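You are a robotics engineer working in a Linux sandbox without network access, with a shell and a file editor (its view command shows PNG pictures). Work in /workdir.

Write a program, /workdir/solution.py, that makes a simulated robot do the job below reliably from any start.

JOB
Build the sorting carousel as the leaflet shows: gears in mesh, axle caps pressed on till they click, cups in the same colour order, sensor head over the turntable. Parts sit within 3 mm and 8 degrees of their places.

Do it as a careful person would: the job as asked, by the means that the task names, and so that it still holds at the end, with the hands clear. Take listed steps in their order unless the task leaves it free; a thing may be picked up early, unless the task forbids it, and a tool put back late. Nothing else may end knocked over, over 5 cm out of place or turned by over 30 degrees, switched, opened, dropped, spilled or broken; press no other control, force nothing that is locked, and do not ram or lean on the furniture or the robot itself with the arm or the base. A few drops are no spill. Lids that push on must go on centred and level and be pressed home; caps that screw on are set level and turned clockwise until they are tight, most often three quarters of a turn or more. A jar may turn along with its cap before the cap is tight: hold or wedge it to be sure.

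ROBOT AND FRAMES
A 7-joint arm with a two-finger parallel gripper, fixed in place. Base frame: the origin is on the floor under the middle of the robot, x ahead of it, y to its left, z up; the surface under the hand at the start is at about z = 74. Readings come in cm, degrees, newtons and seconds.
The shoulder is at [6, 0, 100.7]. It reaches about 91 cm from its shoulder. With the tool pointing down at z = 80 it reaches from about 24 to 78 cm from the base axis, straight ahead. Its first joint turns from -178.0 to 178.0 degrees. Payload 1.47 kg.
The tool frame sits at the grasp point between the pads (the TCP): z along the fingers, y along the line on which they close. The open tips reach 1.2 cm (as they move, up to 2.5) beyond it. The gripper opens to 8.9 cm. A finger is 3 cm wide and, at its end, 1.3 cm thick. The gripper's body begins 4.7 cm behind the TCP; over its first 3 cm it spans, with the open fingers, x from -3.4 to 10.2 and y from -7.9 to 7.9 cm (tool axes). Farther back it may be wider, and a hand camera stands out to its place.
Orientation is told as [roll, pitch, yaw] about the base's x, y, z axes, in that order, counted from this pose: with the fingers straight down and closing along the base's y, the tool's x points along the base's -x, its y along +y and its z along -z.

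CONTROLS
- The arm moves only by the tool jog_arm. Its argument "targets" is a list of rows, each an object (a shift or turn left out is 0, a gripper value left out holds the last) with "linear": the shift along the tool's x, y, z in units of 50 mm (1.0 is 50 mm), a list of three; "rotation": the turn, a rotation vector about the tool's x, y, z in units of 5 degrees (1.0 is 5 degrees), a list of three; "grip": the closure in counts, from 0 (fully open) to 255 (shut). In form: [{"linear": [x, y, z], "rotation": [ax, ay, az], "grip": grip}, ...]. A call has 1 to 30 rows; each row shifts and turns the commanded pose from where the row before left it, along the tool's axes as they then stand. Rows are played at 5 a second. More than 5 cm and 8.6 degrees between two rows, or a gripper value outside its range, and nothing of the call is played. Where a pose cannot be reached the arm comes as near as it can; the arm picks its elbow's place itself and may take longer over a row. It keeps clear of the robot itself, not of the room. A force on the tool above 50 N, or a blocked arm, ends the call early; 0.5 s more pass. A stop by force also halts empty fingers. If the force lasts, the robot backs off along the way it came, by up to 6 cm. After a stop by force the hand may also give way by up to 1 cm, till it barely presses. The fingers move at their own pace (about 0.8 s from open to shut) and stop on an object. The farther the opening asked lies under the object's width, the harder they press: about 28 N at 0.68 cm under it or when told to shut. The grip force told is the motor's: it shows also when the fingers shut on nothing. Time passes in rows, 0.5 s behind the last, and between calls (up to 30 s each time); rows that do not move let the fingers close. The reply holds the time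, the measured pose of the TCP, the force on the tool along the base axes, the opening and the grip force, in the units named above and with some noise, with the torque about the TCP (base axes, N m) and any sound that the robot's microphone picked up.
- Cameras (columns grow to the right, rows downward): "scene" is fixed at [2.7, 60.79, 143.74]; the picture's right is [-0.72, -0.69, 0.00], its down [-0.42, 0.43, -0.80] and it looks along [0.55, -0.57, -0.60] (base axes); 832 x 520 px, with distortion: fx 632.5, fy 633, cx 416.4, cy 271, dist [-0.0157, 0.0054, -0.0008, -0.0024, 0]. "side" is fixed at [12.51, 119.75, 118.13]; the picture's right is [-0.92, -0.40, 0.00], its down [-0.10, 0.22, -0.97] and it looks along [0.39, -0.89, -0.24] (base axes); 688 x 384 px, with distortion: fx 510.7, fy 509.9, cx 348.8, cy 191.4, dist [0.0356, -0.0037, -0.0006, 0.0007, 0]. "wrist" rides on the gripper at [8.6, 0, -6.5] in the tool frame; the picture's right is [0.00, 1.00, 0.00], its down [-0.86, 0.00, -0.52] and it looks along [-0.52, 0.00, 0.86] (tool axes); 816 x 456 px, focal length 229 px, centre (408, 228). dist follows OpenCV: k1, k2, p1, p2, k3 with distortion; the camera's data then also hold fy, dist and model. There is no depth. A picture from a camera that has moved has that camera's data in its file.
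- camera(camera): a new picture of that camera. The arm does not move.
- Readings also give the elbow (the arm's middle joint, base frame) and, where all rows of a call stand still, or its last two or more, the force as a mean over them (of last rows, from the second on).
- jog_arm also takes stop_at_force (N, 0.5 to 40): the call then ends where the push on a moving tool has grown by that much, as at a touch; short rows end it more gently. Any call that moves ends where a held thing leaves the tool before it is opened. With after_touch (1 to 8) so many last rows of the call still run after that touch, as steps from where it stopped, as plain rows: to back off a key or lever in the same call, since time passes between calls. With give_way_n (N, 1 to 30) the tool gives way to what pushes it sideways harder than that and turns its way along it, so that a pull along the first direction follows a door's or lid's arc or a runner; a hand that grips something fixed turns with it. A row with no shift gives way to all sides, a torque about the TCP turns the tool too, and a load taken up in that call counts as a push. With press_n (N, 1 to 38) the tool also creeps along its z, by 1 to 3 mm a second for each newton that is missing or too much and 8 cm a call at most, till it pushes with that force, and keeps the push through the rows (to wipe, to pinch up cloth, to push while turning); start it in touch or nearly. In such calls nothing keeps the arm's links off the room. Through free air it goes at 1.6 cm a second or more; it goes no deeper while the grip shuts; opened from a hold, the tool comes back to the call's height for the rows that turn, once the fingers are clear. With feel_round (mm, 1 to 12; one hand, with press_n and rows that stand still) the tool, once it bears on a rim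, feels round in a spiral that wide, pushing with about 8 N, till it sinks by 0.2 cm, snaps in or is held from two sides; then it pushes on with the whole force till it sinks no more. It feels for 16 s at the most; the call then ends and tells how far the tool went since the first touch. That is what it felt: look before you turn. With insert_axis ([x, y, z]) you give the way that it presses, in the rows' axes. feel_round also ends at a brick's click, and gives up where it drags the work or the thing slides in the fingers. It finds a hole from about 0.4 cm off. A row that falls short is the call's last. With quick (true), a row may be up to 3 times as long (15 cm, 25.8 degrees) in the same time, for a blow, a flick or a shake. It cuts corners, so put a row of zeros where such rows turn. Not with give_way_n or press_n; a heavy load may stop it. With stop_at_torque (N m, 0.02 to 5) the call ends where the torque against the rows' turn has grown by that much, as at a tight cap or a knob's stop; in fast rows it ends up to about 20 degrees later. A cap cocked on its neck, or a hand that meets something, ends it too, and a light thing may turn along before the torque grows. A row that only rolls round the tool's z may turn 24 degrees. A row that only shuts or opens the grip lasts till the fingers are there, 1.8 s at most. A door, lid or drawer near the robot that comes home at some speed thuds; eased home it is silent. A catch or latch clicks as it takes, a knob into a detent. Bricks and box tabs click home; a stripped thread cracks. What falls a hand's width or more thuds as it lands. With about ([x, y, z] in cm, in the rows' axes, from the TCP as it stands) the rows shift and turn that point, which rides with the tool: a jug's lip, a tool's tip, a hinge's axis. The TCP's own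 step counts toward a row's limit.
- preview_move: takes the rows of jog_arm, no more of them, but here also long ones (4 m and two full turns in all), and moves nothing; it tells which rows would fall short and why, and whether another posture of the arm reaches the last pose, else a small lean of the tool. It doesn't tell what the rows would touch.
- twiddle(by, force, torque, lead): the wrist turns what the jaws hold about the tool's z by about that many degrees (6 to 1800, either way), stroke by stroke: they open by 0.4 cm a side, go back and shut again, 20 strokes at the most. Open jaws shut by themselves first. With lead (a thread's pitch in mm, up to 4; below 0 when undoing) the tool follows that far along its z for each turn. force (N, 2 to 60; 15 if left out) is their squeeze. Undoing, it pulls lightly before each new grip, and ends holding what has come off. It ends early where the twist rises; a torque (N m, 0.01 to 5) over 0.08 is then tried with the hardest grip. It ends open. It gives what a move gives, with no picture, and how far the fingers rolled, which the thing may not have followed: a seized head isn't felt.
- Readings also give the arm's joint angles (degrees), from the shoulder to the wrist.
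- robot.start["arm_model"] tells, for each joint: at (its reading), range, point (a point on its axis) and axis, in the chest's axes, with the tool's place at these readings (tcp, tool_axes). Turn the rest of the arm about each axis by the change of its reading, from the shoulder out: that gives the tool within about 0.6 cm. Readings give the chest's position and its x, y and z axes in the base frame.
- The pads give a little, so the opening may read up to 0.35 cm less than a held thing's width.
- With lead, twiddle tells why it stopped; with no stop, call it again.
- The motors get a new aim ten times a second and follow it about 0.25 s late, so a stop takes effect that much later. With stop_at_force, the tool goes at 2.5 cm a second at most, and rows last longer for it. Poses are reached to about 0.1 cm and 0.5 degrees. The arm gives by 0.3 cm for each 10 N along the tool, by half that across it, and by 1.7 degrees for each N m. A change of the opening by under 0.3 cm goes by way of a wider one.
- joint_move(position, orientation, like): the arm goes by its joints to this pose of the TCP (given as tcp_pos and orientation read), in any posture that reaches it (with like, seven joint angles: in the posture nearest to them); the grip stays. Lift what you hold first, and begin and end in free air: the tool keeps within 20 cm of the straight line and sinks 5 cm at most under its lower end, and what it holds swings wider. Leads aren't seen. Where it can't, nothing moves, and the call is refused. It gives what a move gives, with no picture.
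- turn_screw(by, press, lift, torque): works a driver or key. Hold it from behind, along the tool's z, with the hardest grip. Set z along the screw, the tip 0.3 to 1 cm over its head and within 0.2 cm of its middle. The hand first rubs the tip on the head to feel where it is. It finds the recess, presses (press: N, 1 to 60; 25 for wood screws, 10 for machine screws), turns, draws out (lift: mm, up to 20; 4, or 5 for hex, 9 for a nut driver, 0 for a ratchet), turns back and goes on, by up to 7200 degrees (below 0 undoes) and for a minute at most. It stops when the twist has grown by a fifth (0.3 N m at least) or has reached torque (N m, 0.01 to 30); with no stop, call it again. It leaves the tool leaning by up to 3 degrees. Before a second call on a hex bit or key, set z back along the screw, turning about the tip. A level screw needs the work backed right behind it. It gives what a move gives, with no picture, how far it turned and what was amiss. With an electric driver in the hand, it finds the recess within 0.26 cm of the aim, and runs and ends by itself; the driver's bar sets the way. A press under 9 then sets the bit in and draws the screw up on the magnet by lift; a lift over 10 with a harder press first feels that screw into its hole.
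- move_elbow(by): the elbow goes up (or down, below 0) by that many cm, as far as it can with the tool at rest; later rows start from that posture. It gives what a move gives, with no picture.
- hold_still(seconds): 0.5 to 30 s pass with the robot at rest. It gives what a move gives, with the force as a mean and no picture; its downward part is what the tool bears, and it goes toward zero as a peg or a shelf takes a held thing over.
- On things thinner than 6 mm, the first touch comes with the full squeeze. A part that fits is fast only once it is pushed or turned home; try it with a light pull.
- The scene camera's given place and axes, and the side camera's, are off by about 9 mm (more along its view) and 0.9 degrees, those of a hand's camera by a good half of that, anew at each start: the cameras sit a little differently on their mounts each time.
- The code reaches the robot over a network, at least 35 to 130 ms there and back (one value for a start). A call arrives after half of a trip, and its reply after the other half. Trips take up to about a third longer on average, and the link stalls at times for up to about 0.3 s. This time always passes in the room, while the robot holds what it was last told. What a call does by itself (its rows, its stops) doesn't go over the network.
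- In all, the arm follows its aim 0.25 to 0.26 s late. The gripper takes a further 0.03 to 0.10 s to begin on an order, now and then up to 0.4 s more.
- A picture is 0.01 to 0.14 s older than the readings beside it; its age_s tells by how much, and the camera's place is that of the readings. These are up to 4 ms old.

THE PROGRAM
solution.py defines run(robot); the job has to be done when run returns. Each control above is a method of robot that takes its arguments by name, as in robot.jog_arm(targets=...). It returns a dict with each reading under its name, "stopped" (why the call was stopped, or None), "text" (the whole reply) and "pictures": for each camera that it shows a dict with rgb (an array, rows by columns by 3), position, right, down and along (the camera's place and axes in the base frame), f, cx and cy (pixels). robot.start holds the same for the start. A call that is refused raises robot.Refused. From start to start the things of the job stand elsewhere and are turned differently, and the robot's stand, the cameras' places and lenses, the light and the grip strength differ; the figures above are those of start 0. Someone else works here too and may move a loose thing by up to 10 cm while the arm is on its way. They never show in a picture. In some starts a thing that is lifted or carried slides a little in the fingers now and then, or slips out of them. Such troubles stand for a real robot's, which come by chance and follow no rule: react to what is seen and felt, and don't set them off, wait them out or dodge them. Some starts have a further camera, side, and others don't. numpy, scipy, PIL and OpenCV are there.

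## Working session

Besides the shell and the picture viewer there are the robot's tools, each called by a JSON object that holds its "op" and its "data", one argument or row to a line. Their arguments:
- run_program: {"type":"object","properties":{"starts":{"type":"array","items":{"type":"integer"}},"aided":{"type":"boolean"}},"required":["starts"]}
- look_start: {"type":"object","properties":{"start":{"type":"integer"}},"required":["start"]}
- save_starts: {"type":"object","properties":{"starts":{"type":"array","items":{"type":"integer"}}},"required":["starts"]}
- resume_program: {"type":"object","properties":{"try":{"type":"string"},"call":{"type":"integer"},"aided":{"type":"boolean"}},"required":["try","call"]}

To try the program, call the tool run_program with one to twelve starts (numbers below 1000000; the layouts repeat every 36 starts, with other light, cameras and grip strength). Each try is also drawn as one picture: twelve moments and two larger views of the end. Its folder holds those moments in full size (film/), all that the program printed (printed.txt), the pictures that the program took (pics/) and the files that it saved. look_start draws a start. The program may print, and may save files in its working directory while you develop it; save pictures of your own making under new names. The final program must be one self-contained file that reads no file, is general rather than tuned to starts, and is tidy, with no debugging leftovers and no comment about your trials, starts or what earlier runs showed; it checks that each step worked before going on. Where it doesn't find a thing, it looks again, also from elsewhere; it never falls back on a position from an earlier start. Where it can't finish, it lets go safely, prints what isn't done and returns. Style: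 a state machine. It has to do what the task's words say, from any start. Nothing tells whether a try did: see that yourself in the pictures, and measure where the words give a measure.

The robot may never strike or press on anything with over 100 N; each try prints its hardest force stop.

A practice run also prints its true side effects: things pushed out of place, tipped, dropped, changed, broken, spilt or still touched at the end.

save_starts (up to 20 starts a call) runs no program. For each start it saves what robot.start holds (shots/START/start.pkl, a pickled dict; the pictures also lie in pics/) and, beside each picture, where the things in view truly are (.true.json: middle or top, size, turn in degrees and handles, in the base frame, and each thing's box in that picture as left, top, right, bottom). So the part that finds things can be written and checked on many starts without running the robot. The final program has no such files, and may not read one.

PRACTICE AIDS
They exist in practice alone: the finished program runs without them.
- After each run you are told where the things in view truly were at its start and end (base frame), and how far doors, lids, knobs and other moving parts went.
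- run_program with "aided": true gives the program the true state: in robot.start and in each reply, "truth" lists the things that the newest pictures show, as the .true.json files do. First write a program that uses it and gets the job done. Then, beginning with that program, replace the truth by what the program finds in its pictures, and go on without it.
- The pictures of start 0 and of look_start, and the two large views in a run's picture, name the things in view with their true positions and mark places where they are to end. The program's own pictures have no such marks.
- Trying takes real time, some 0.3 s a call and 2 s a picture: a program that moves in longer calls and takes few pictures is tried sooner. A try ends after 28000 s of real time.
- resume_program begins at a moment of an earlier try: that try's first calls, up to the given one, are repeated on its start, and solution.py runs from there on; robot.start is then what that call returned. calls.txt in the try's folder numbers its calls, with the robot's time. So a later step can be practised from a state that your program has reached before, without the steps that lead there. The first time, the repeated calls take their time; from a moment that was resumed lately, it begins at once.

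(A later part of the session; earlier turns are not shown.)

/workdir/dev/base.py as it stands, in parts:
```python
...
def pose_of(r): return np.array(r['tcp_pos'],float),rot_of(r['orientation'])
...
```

```bash
cd /workdir/runs/006_start0; head -110 printed.txt | cut -c1-170; cat > /workdir/dev/mont.py <<'E'
import cv2,numpy as np,sys
def mont(files,out,cols=2,crop=None,scale=1.0,flip=False,label=True):
    ims=[]
    for f in files:
        im=cv2.imread(f) if isinstance(f,str) else f
        if crop: im=im[crop[1]:crop[3],crop[0]:crop[2]]
        if flip: im=im[::-1,::-1]
        im=cv2.resize(im,None,fx=scale,fy=scale,interpolation=cv2.INTER_CUBIC if scale>=1 else cv2.INTER_AREA)
        if label and isinstance(f,str): cv2.putText(im,f.split('/')[-1][:-4],(3,14),0,0.5,(0,0,255),1)
        ims.append(im)
    while len(ims)%cols: ims.append(np.zeros_like(ims[0]))
    cv2.imwrite(out,np.vstack([np.hstack(ims[i:i+cols]) for i in range(0,len(ims),cols)]))
E
python3 - <<'E'
import sys; sys.path.insert(0,'/workdir/dev'); from mont import mont
mont(['s0.png']+[f'cal{i}.png' for i in range(11)],'/workdir/tmp/a.png',3,scale=0.8)
mont([f'{n}{i}.png' for n in ['large','pinion','head'] for i in range(4)],'/workdir/tmp/b.png',4,crop=(288,60,528,320),scale=2)
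mont([f'{n}{i}.png' for n in ['mast','crank','small'] for i in range(4)],'/workdir/tmp/c.png',4,crop=(288,60,528,320),scale=2)
E
```

```text
time_s: 3.9
tcp_pos: [51.98, 0.01, 100.0]
orientation: [0.0, -0.2, -179.9]
contact_force: [-0.5, -0.6, 1.4]
wrist_torque: [-0.01, -0.04, 0.02]
opening: 8.85
finger_force: 0.1
joint angles: [4.6, -2.8, -4.5, 114.5, -0.3, 68.5, 0.1]
elbow: [9.55, -0.2, 130.31]
chest position: [0.0, -0.02, 100.71]
chest axes: [[1.0, 0.0, 0.0001], [0.0, 1.0, 0.0], [-0.0001, 0.0, 1.0]]
snap s0 2.13
jog 2 {} t 5.1 [56.06, 0.06, 95.98] [0.1, 0.1, 179.6] [0.1, 0.1, 0.5] 8.85 None [] 0.88
   J [4.4, 6.2, -4.5, 110.8, 0.5, 63.0, 0.1] [14.43, 0.26, 129.63] [170.0, -170.0] [56.06, 0.06, 95.98] [0.1, 0.1, 179.6]
jog 1 {} t 5.9 [55.98, -0.02, 96.03] [0.1, 0.2, -179.8] [0.2, -0.4, -0.5] 8.85 None [] 1.37
   J [4.4, 6.0, -4.5, 111.0, 0.5, 62.9, -0.5] [14.35, 0.45, 129.13] [170.0, -170.0] [55.98, -0.02, 96.03] [0.1, 0.2, -179.8]
small moves
(0, 0, 0) jog 1 {} t 6.6 [55.98, -0.01, 96.03] [0.1, 0.2, -179.8] [0.4, -0.7, 0.5] 8.85 None [] 0.51
(0, 0, 0) jog 1 {} t 7.4 [55.98, -0.01, 96.03] [0.1, 0.2, -179.8] [-0.2, -0.4, 0.3] 8.85 None [] 0.62
(0.02, 0, 0) jog 1 {} t 8.2 [55.98, -0.01, 96.03] [0.1, 0.2, -179.8] [0.5, -0.5, -0.1] 8.85 None [] 0.62
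(0.02, 0, 0) jog 1 {} t 8.9 [56.05, 0.04, 96.02] [0.1, 0.2, -179.9] [0.4, 0.0, -0.2] 8.85 None [] 0.63
(0.02, 0, 0) jog 1 {} t 9.7 [56.05, 0.05, 96.02] [0.1, 0.2, -179.8] [-0.1, 0.4, 0.0] 8.85 None [] 0.65
(-0.02, 0, 0) jog 1 {} t 10.4 [55.99, -0.04, 96.01] [0.1, 0.2, -179.9] [0.8, -0.1, -1.3] 8.85 None [] 0.53
(-0.02, 0, 0) jog 1 {} t 11.2 [56.05, -0.09, 95.92] [0.1, 0.2, -179.8] [0.6, 0.5, 0.5] 8.85 None [] 1.3
(-0.02, 0, 0) jog 1 {} t 12.0 [55.98, -0.01, 95.94] [0.1, 0.2, -179.8] [-0.2, 0.0, -0.2] 8.85 None [] 0.52
(0, 0.03, 0) jog 1 {} t 12.7 [55.98, -0.19, 96.04] [0.1, 0.2, -179.9] [-0.7, 0.2, 0.6] 8.85 None [] 0.56
(0, 0.03, 0) jog 1 {} t 13.5 [55.99, -0.18, 96.04] [0.1, 0.2, -179.8] [0.0, 0.1, -0.7] 8.85 None [] 0.48
(0, -0.03, 0) jog 1 {} t 14.2 [55.99, -0.18, 96.04] [0.1, 0.2, -179.8] [0.7, -0.4, 0.4] 8.85 None [] 0.63
(0, -0.03, 0) jog 1 {} t 15.0 [55.99, -0.18, 96.04] [0.1, 0.2, -179.8] [0.4, -1.0, -1.1] 8.85 None [] 0.63
(0, 0, 0.1) jog 1 {} t 15.8 [55.91, -0.09, 95.91] [0.1, 0.2, -179.8] [0.8, 0.5, 0.0] 8.85 None [] 0.58
(0, 0, -0.1) jog 1 {} t 16.6 [55.94, -0.11, 96.05] [0.1, 0.2, -179.8] [0.2, -1.5, 0.1] 8.85 None [] 1.24
(2, 0, 0) jog 1 {} t 17.3 [58.05, 0.01, 96.03] [0.0, 0.2, -179.9] [0.9, 0.5, 0.0] 8.85 None [] 0.67
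(0, 0, 0) jog 1 {} t 18.1 [58.01, 0.06, 95.97] [0.1, 0.2, -179.8] [-0.1, 0.2, 0.5] 8.85 None [] 0.66
(-2, 0, 0) jog 1 {} t 18.8 [55.97, -0.04, 96.02] [0.1, 0.2, -179.8] [-0.2, 0.0, -0.2] 8.85 None [] 0.61
(0, 0, 0) jog 1 {} t 19.6 [56.01, -0.04, 96.07] [0.1, 0.2, -179.8] [0.9, 0.7, 0.0] 8.85 None [] 0.56
(0, 2, 0) jog 1 {} t 20.4 [56.06, -2.15, 96.03] [0.0, 0.2, -179.8] [0.6, -0.5, 0.0] 8.85 None [] 0.56
(0, 0, 0) jog 1 {} t 21.1 [56.06, -2.18, 96.03] [0.1, 0.2, -179.8] [-0.3, -0.2, 0.2] 8.85 None [] 0.58
(0, -2, 0) jog 1 {} t 22.0 [55.79, -0.2, 96.02] [0.1, 0.2, -179.8] [0.2, 0.2, 0.4] 8.85 None [] 1.45
(0, 0, 0) jog 1 {} t 22.8 [55.79, -0.22, 96.01] [0.1, 0.2, -179.8] [0.5, 0.3, -0.3] 8.85 None [] 0.58
jog 3 {} t 24.7 [64.03, -0.08, 92.15] [0.0, -0.2, -179.8] [-0.9, -1.2, 0.6] 8.85 None [] 1.2
   J [0.1, 23.4, -0.2, 93.6, 0.1, 63.1, -0.3] [22.46, -0.11, 125.2] [210.0, -210.0] [64.03, -0.08, 92.15] [0.0, -0.2, -179.8]
jog 1 {} t 25.6 [64.03, -0.08, 92.15] [0.0, -0.2, -179.8] [0.1, 0.7, 0.4] 8.85 None [] 0.6
snap cal0 1.49
jog 8 {} t 28.1 [64.1, 4.29, 88.85] [-0.1, -0.3, 120.1] [-0.2, 0.5, -0.4] 8.85 None [] 1.57
   J [10.8, 25.9, -8.0, 95.7, 4.5, 58.7, 61.2] [23.45, 2.54, 124.64] [120.0, -270.0] [64.1, 4.29, 88.85] [-0.1, -0.3, 120.1]
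jog 1 {} t 29.6 [64.19, 4.33, 88.79] [-0.1, -0.3, 120.2] [0.5, 0.1, -0.5] 8.85 None [] 1.61
snap cal1 1.47
jog 8 {} t 31.9 [63.87, 2.95, 89.02] [-0.2, -0.1, 59.6] [-0.1, -0.3, -0.7] 8.85 None [] 1.41
   J [18.2, 25.9, -18.1, 96.8, 9.1, 58.6, 117.5] [22.99, 3.88, 124.98] [80.0, -310.0] [63.87, 2.95, 89.02] [-0.2, -0.1, 59.6]
jog 1 {} t 32.6 [63.92, 2.92, 89.09] [-0.3, -0.1, 59.7] [0.1, -0.5, 0.1] 8.85 None [] 0.52
snap cal2 1.53
jog 5 {} t 34.3 [66.04, 0.08, 89.13] [-0.1, 0.3, 19.9] [0.5, 0.2, 0.3] 8.85 None [] 0.98
   J [19.8, 31.4, -24.9, 89.7, 14.1, 62.3, 151.6] [24.86, 4.47, 123.12] [40.0, -360.0] [66.04, 0.08, 89.13] [-0.1, 0.3, 19.9]
jog 1 {} t 35.0 [66.02, 0.08, 89.1] [-0.1, 0.3, 20.0] [0.3, 0.1, 0.5] 8.85 None [] 1.11
snap cal3 1.19
jog 12 {} t 38.1 [64.15, -0.04, 89.88] [0.0, 0.0, 110.0] [-0.8, -0.4, 0.3] 8.85 None [] 1.95
   J [8.9, 25.1, -10.6, 95.5, 5.2, 59.9, 66.6] [22.92, 1.75, 125.32] [140.0, -280.0] [64.15, -0.04, 89.88] [0.0, 0.0, 110.0]
jog 1 {} t 38.9 [64.15, -0.02, 89.88] [0.0, 0.0, 109.9] [-0.1, 0.9, 0.4] 8.85 None [] 0.6
snap cal4 1.49
jog 10 {} t 41.5 [63.81, -0.07, 90.05] [-0.2, -24.6, -179.8] [0.2, 1.2, -0.7] 8.85 None [] 1.73
   J [-0.9, 50.9, 1.7, 51.0, -1.1, 102.7, 0.3] [31.85, -0.25, 115.19] [190.0, -190.0] [63.81, -0.07, 90.05] [-0.2, -24.6, -179.8]
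jog 1 {} t 42.3 [63.78, -0.06, 89.97] [-0.1, -24.7, -179.9] [-0.1, 0.6, -0.2] 8.85 None [] 1.19
snap cal5 1.25
jog 9 {} t 44.8 [64.02, -3.96, 89.02] [-0.3, 0.0, -119.8] [0.2, -0.9, 0.5] 8.85 None [] 1.39
   J [-13.9, 26.0, 11.9, 95.7, -5.9, 59.2, -60.4] [23.15, -2.95, 124.89] [250.0, -140.0] [64.02, -3.96, 89.02] [-0.3, 0.0, -119.8]
jog 1 {} t 45.5 [64.09, -4.04, 89.03] [-0.3, 0.0, -120.0] [0.4, 0.4, -0.7] 8.85 None [] 0.49
snap cal6 1.42
jog 8 {} t 47.8 [63.93, -2.88, 89.04] [-0.2, -0.1, -59.8] [-0.2, -0.2, 0.4] 8.85 None [] 1.32
   J [-20.9, 26.7, 21.6, 96.2, -11.3, 59.4, -115.7] [22.98, -4.41, 124.54] [310.0, -80.0] [63.93, -2.88, 89.04] [-0.2, -0.1, -59.8]
jog 1 {} t 48.6 [63.95, -2.89, 89.08] [-0.2, -0.1, -60.0] [0.1, -0.2, 0.5] 8.85 None [] 1.12
snap cal7 1.15
jog 6 {} t 50.4 [66.11, -0.13, 89.04] [0.1, -0.1, -19.9] [-0.3, -0.5, 0.3] 8.85 None [] 1.07
   J [-22.5, 32.0, 28.3, 90.0, -16.5, 62.0, -150.1] [24.85, -5.08, 123.14] [360.0, -40.0] [66.11, -0.13, 89.04] [0.1, -0.1, -19.9]
jog 1 {} t 51.2 [66.1, -0.13, 89.05] [0.1, -0.2, -20.1] [-0.3, 0.0, 0.3] 8.85 None [] 0.58
snap cal8 1.44
jog 10 {} t 53.9 [63.89, 0.17, 92.11] [0.0, 0.1, -100.1] [-0.8, 0.0, 0.0] 8.85 None [] 1.68
   J [-13.3, 23.9, 16.1, 94.1, -7.1, 63.1, -75.2] [22.45, -2.47, 125.33] [260.0, -130.0] [63.89, 0.17, 92.11] [0.0, 0.1, -100.1]
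jog 1 {} t 54.6 [63.9, 0.12, 92.11] [-0.1, 0.1, -99.9] [1.1, -0.4, 0.5] 8.85 None [] 1.23
snap cal9 1.17
jog 11 {} t 57.5 [62.02, -0.16, 91.72] [-0.1, -0.2, -179.9] [-0.6, 0.2, 0.0] 8.85 None [] 1.41
   J [-4.2, 19.8, 4.6, 99.6, -1.7, 60.7, 0.9] [20.9, -0.73, 126.46] [180.0, -210.0] [62.02, -0.16, 91.72] [-0.1, -0.2, -179.9]
jog 1 {} t 58.3 [62.03, -0.13, 91.73] [-0.1, -0.1, -179.8] [0.4, -0.4, 0.0] 8.85 None [] 0.47
snap cal10 1.37
jog 1 {} t 59.3 [62.03, -0.13, 91.73] [-0.1, -0.1, -179.7] [0.6, 0.7, -0.5] 7.21 None [] 0.63
snap grip50 1.66
jog 1 {} t 60.4 [62.03, -0.13, 91.73] [-0.1, -0.1, -179.7] [1.0, 0.8, 0.7] 5.4 None [] 0.59
snap grip100 1.07
jog 1 {} t 61.6 [62.03, -0.13, 91.73] [-0.1, -0.1, -179.8] [-0.1, -0.6, 0.1] 3.69 None [] 0.64
snap grip150 1.11
jog 1 {} t 62.9 [62.03, -0.13, 91.73] [-0.1, -0.1, -179.8] [-0.2, -0.2, -1.5] 1.88 None [] 0.71
snap grip200 1.29
jog 1 {} t 64.0 [62.03, -0.13, 91.73] [-0.1, -0.1, -179.8] [0.6, 0.5, -0.3] 0.81 None [] 0.61
snap grip230 1.24
jog 1 {} t 65.1 [62.03, -0.13, 91.73] [-0.1, -0.1, -179.7] [0.5, -0.5, 0.5] 0.0 None [] 0.56
snap grip255 1.57
jog 1 {} t 66.8 [62.03, -0.14, 91.73] [-0.1, -0.1, -179.8] [0.5, -0.6, -0.7] 8.87 None [] 0.95
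snap grip0 1.38
jog 1 {} t 67.6 [62.27, -0.08, 89.09] [-0.1, -0.1, -179.7] [-0.3, 0.4, 0.5] 8.87 None [] 0.62
jog 7 {} t 70.3 [62.97, -29.12, 88.9] [0.3, 0.3, 153.2] [-0.2, 0.3, -0.3] 8.87 None [] 1.65
jog 2 {} t 72.1 [63.01, -28.55, 80.37] [-0.2, -0.1, 153.3] [0.0, -0.4, 0.3] 8.87 None [] 1.43
   J [-22.4, 43.1, -5.8, 82.4, 5.1, 54.8, -2.9] [27.72, -9.4, 118.64] [200.0, -190.0] [63.01, -28.55, 80.37] [-0.2, -0.1, 153.3]
jog 1 {} t 72.8 [63.02, -28.55, 80.4] [-0.2, -0.1, 153.3] [0.1, 0.2, -0.5] 8.87 None [] 0.47
snap large0 1.25
jog 2 {} t 73.9 [58.51, -26.53, 80.45] [-0.2, 0.0, 153.3] [-0.2, -0.6, 0.3] 8.87 None [] 0.75
   J [-21.6, 33.7, -6.2, 98.4, 4.9, 48.2, -3.3] [24.85, -8.34, 122.15] [200.0, -210.0] [58.51, -26.53, 80.45] [-0.2, 0.0, 153.3]
jog 1 {} t 74.7 [58.47, -26.52, 80.45] [-0.2, -0.1, 153.3] [1.0, -0.5, -0.3] 8.87 None [] 0.58
snap large1 1.41
jog 9 {} t 77.3 [63.59, -25.82, 80.81] [0.2, 0.1, 83.1] [0.2, 0.2, 0.4] 8.87 None [] 1.2
   J [-10.0, 42.9, -18.8, 84.2, 15.3, 55.6, 64.0] [29.15, -5.99, 118.76] [130.0, -270.0] [63.59, -25.82, 80.81] [0.2, 0.1, 83.1]
jog 1 {} t 78.0 [63.59, -25.82, 80.9] [0.2, 0.1, 83.2] [-0.2, 0.1, 0.6] 8.87 None [] 1.04
```

View /workdir/tmp/a.png

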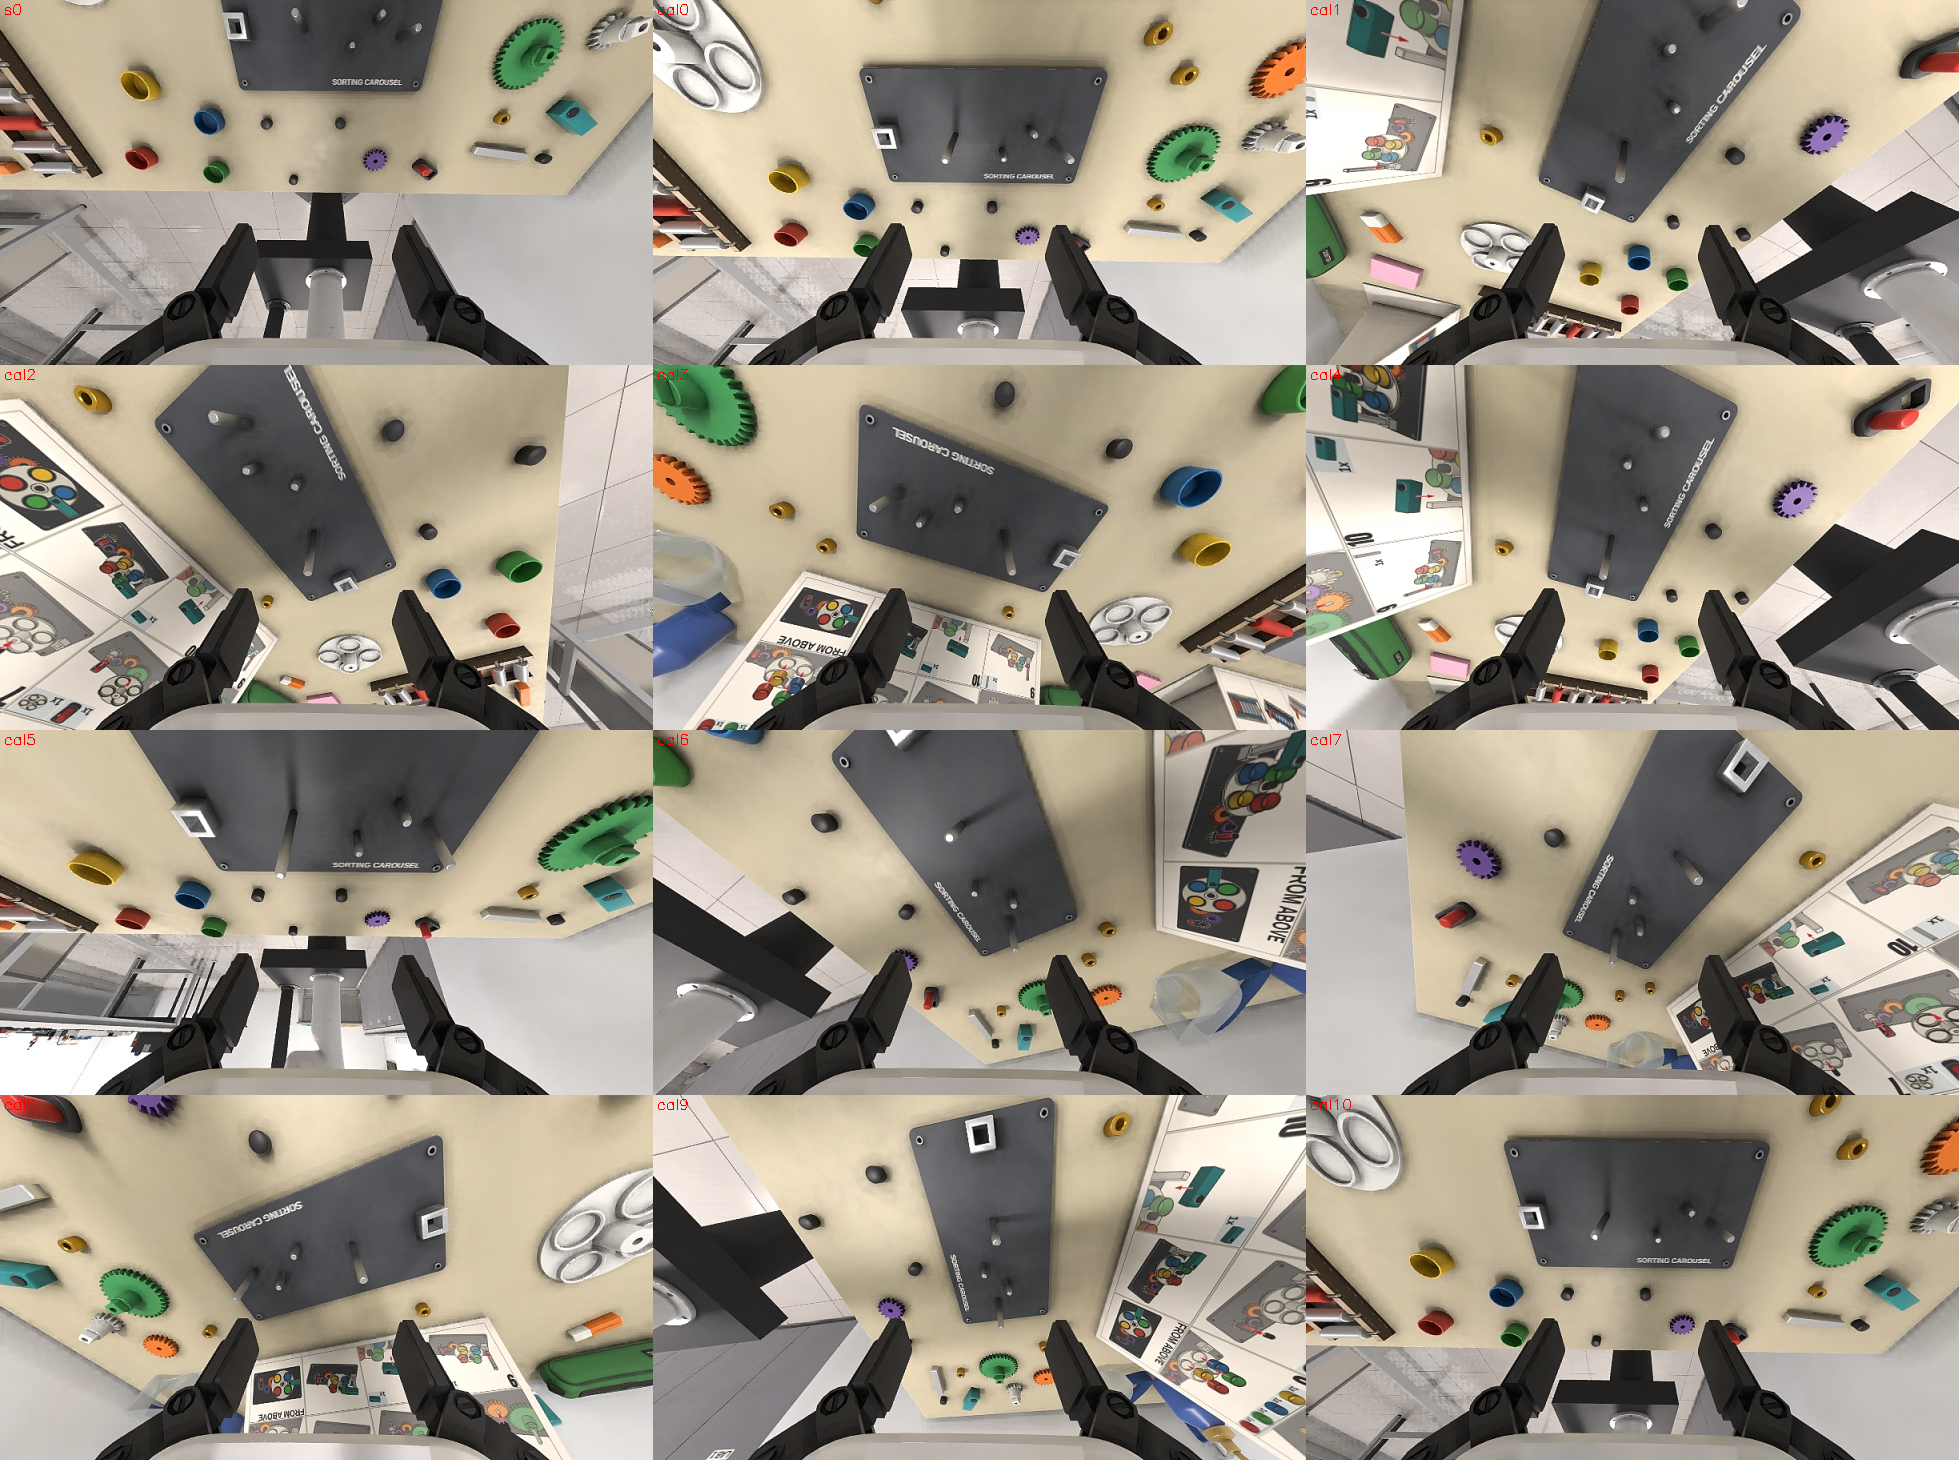

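View /workdir/tmp/b.png

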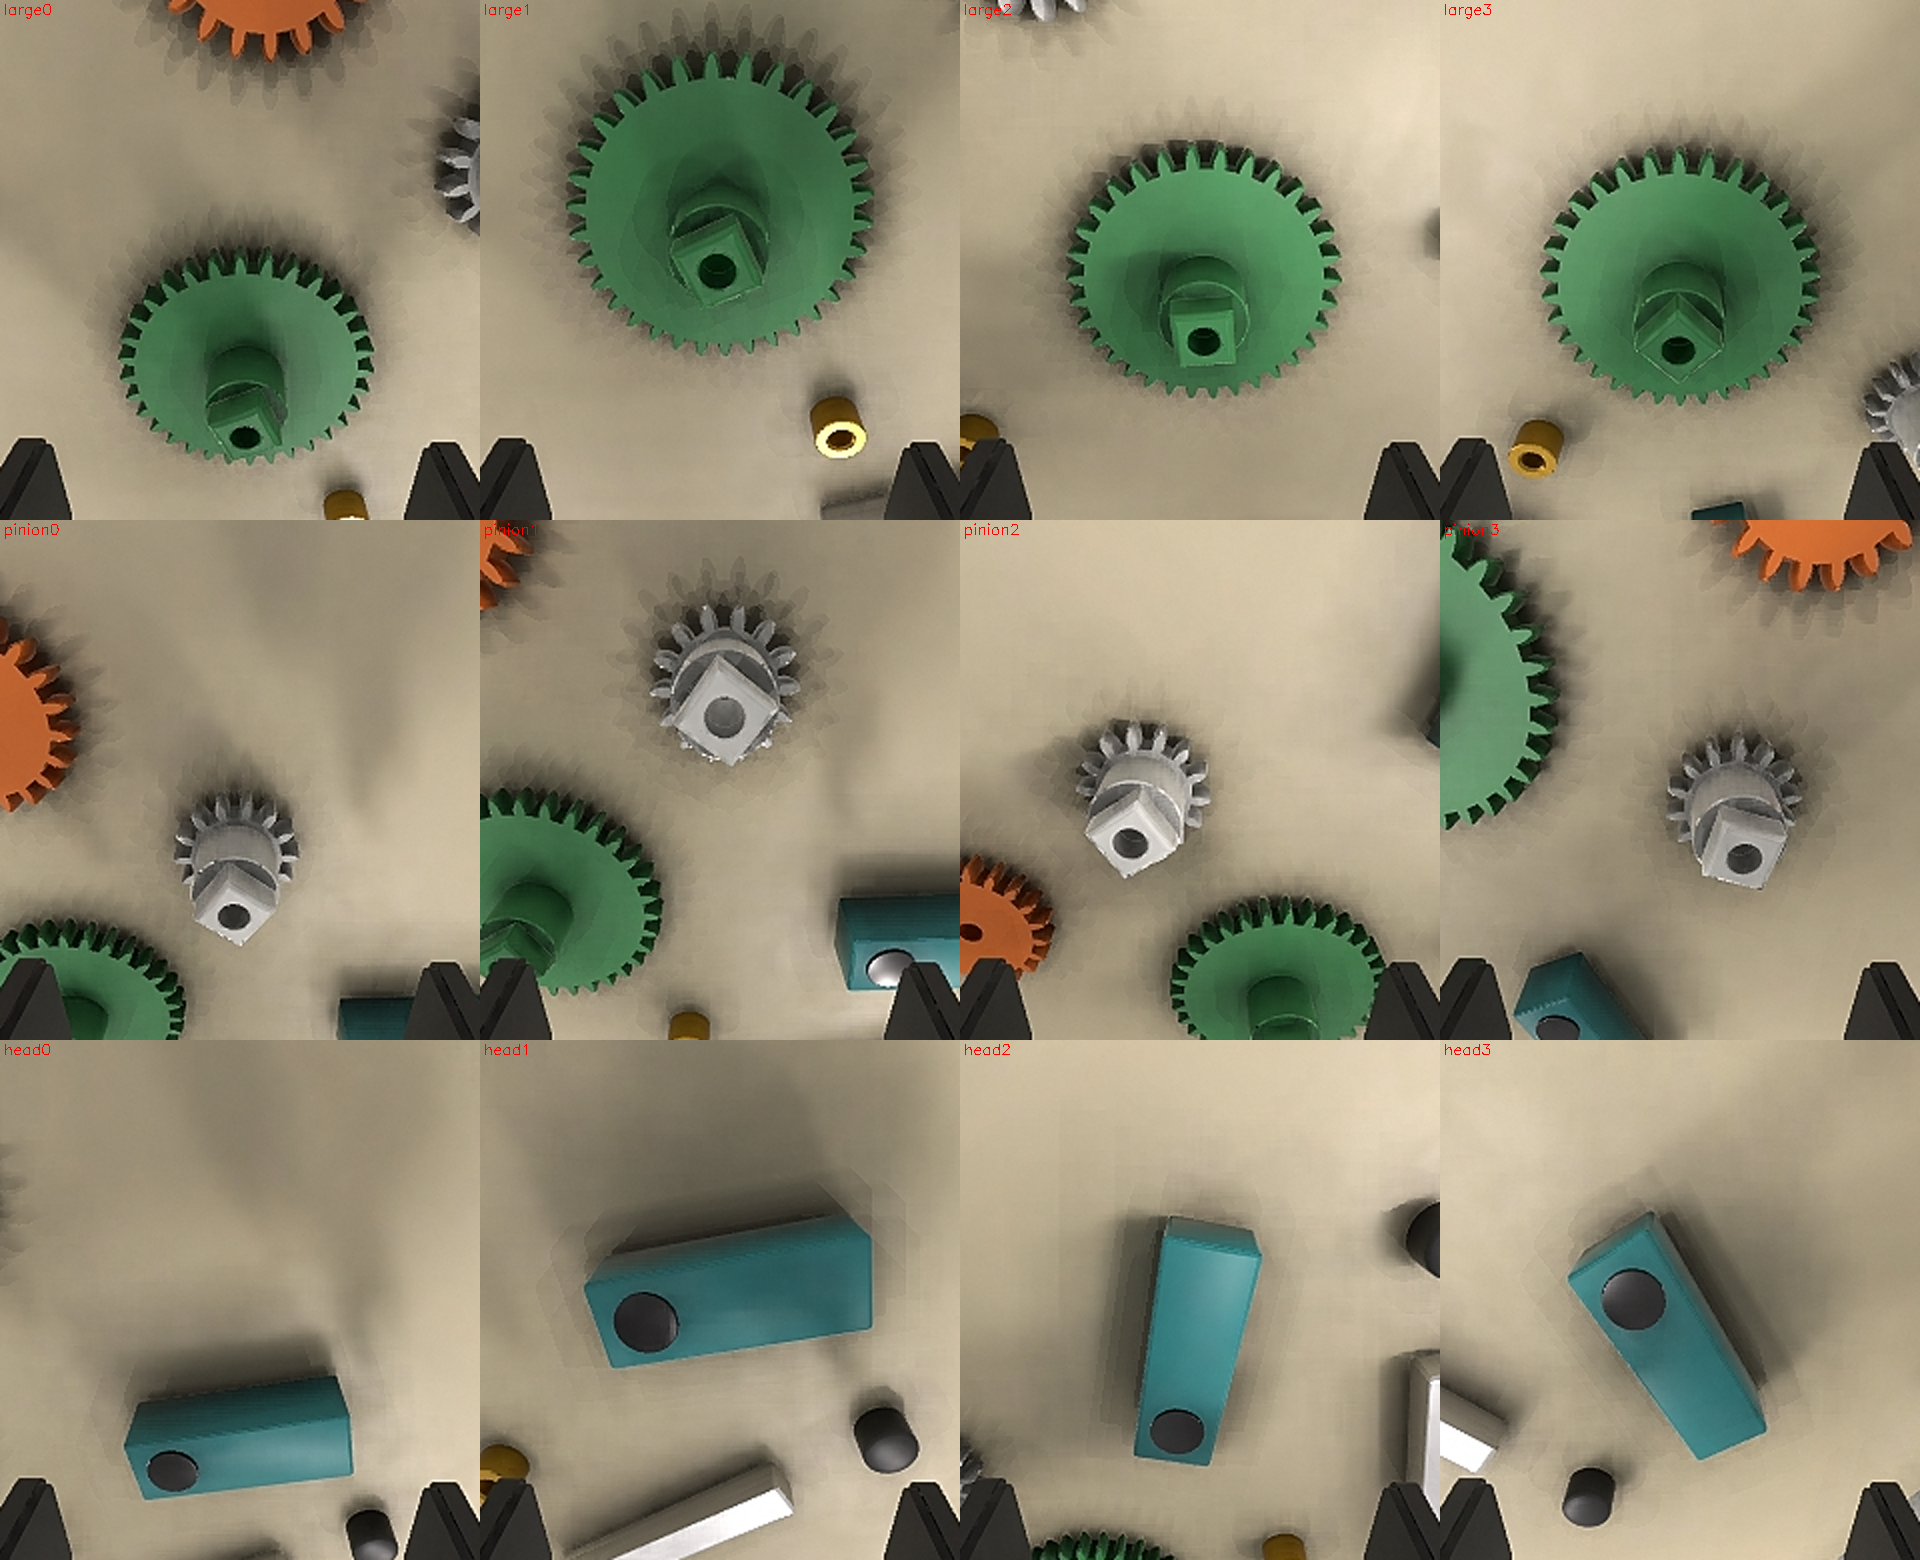

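View /workdir/tmp/c.png

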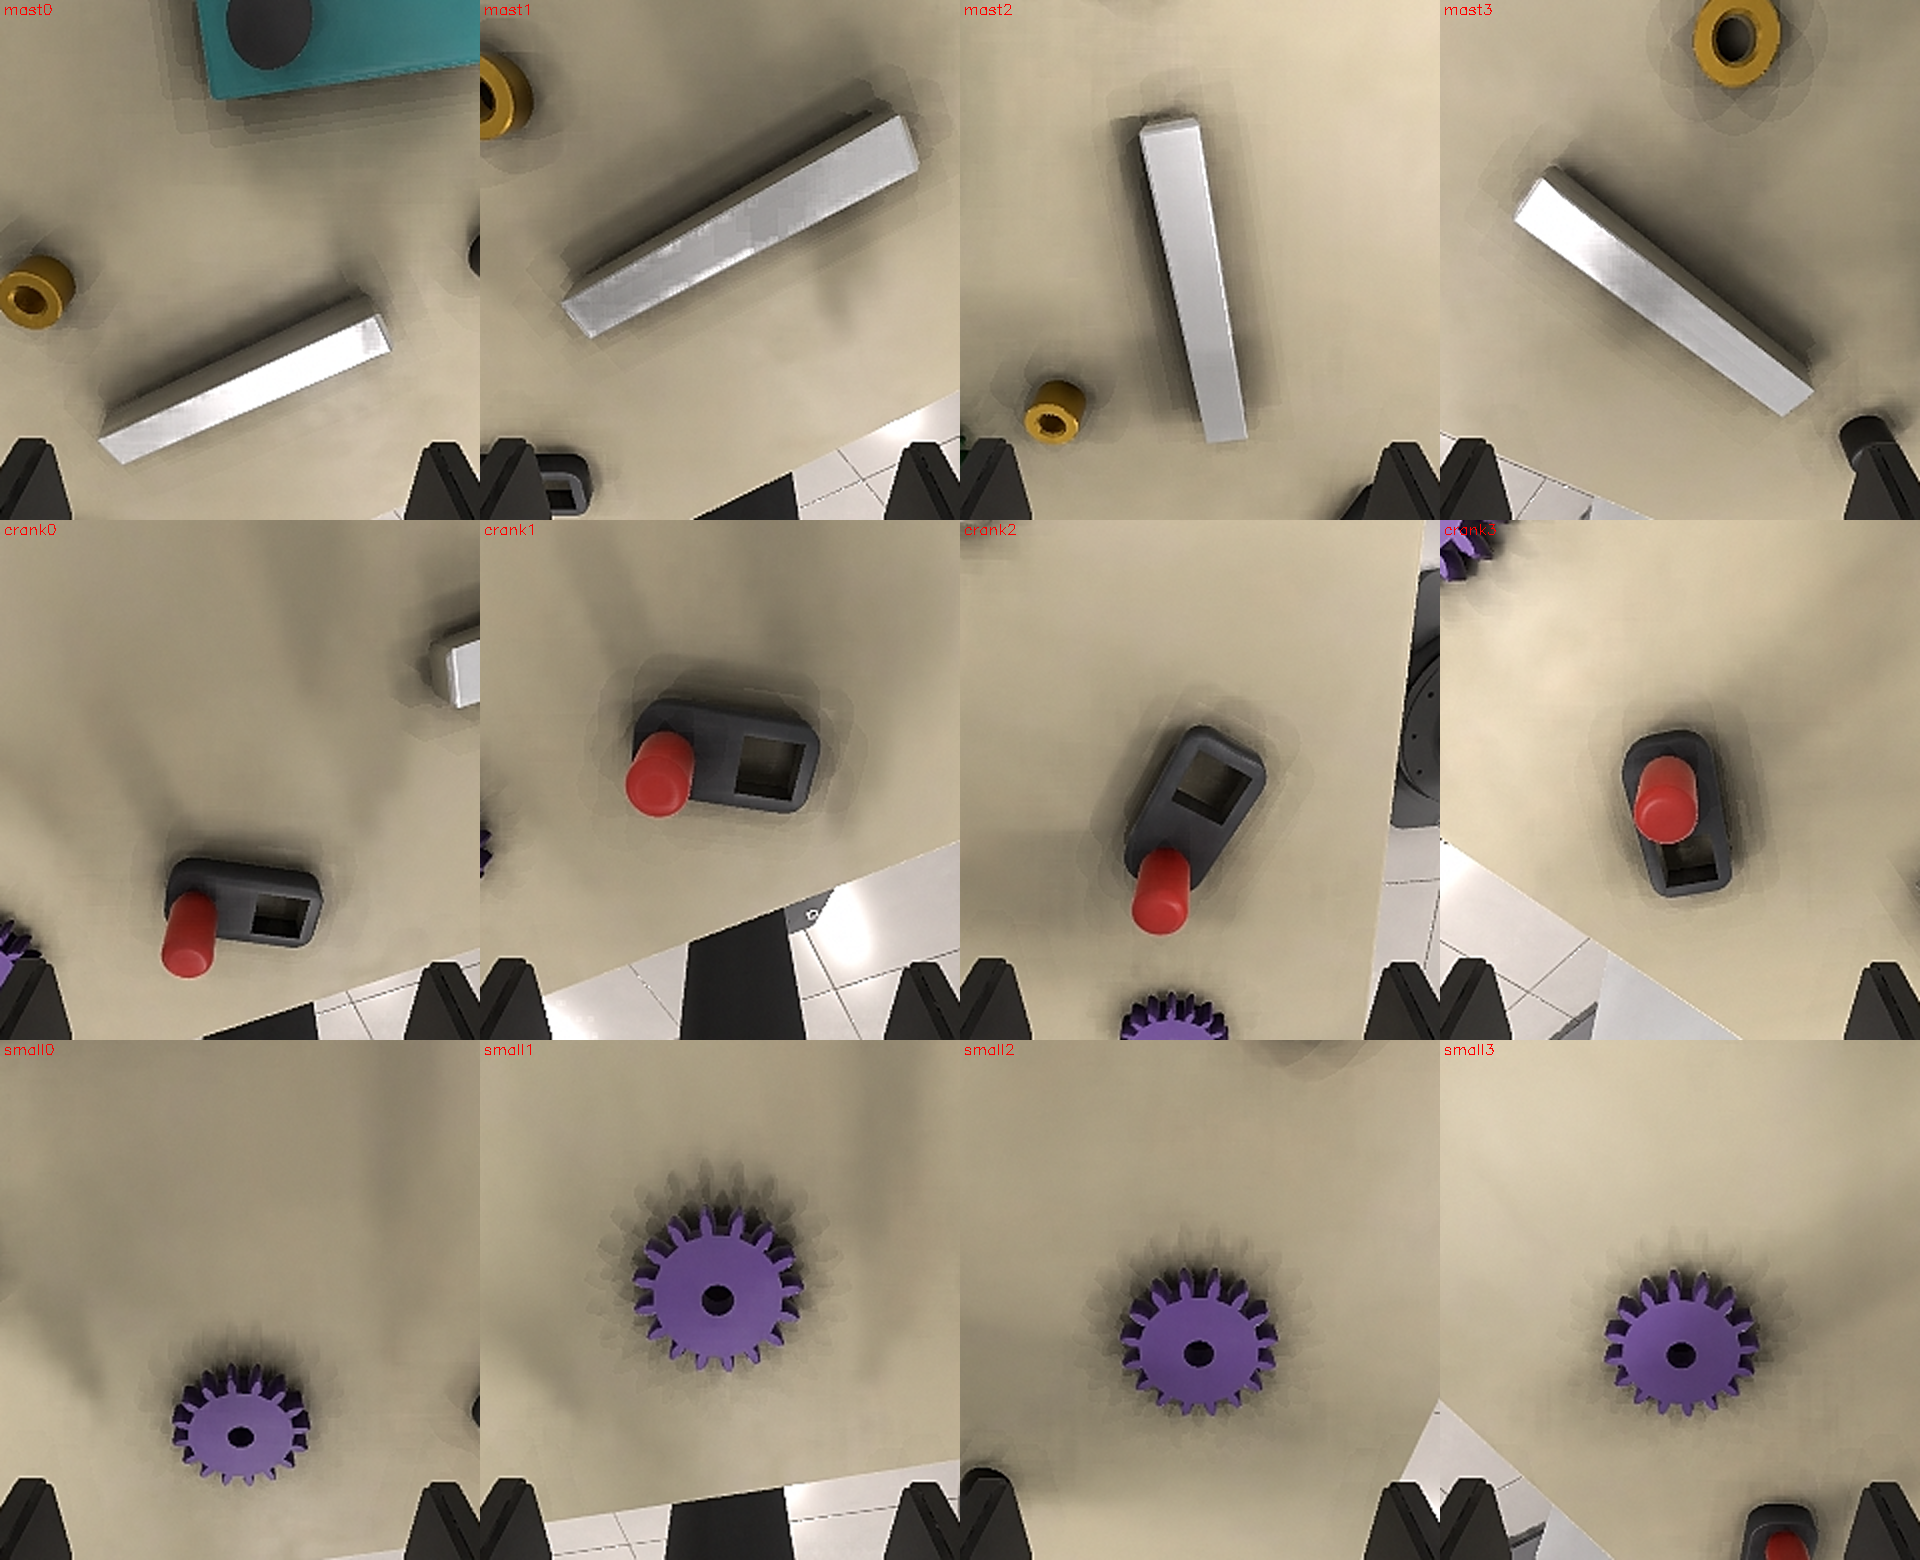

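```bash
cd /workdir/runs/006_start0; python3 - <<'E'
import pickle, numpy as np, sys,glob,os
sys.path.insert(0,'/workdir/dev'); from base import *
from mont import mont
np.set_printoptions(suppress=True,linewidth=200)
fs=sorted(glob.glob('*.pkl'),key=lambda f:pickle.load(open(f,'rb'))['time_s'])
for f in fs:
    s=pickle.load(open(f,'rb')); w=s['pic']
    p,R=pose_of(s)
    C=np.stack([w['right'],w['down'],w['along']],1)
    a=np.radians(31.11); Cn=np.array([[0,1,0],[-np.cos(a),0,-np.sin(a)],[-np.sin(a),0,np.cos(a)]]).T
    Rt=C@Cn.T
    d=w['position']-p-Rt@np.array([8.62,0,-6.46])
    print(f[:-4].ljust(8),s['time_s'],(R.T@(w['position']-p)).round(2),'base diff',d.round(2),np.degrees(Rot.from_matrix(Rt@R.T).as_rotvec()).round(2),s['orientation'],w['age_s'])
mont(['turn0.png','turn1.png','med0.png','med1.png','cup0.png','cup1.png'],'/workdir/tmp/a.png',3,crop=(258,0,558,320),scale=2)
mont([f'grip{g}.png' for g in [0,50,100,150,200,255]],'/workdir/tmp/b.png',2,crop=(158,230,658,456),scale=1.8)
E
```

```text
Traceback (most recent call last):
  File "<stdin>", line 5, in <module>
  File "<stdin>", line 5, in <lambda>
KeyError: 'time_s'
```

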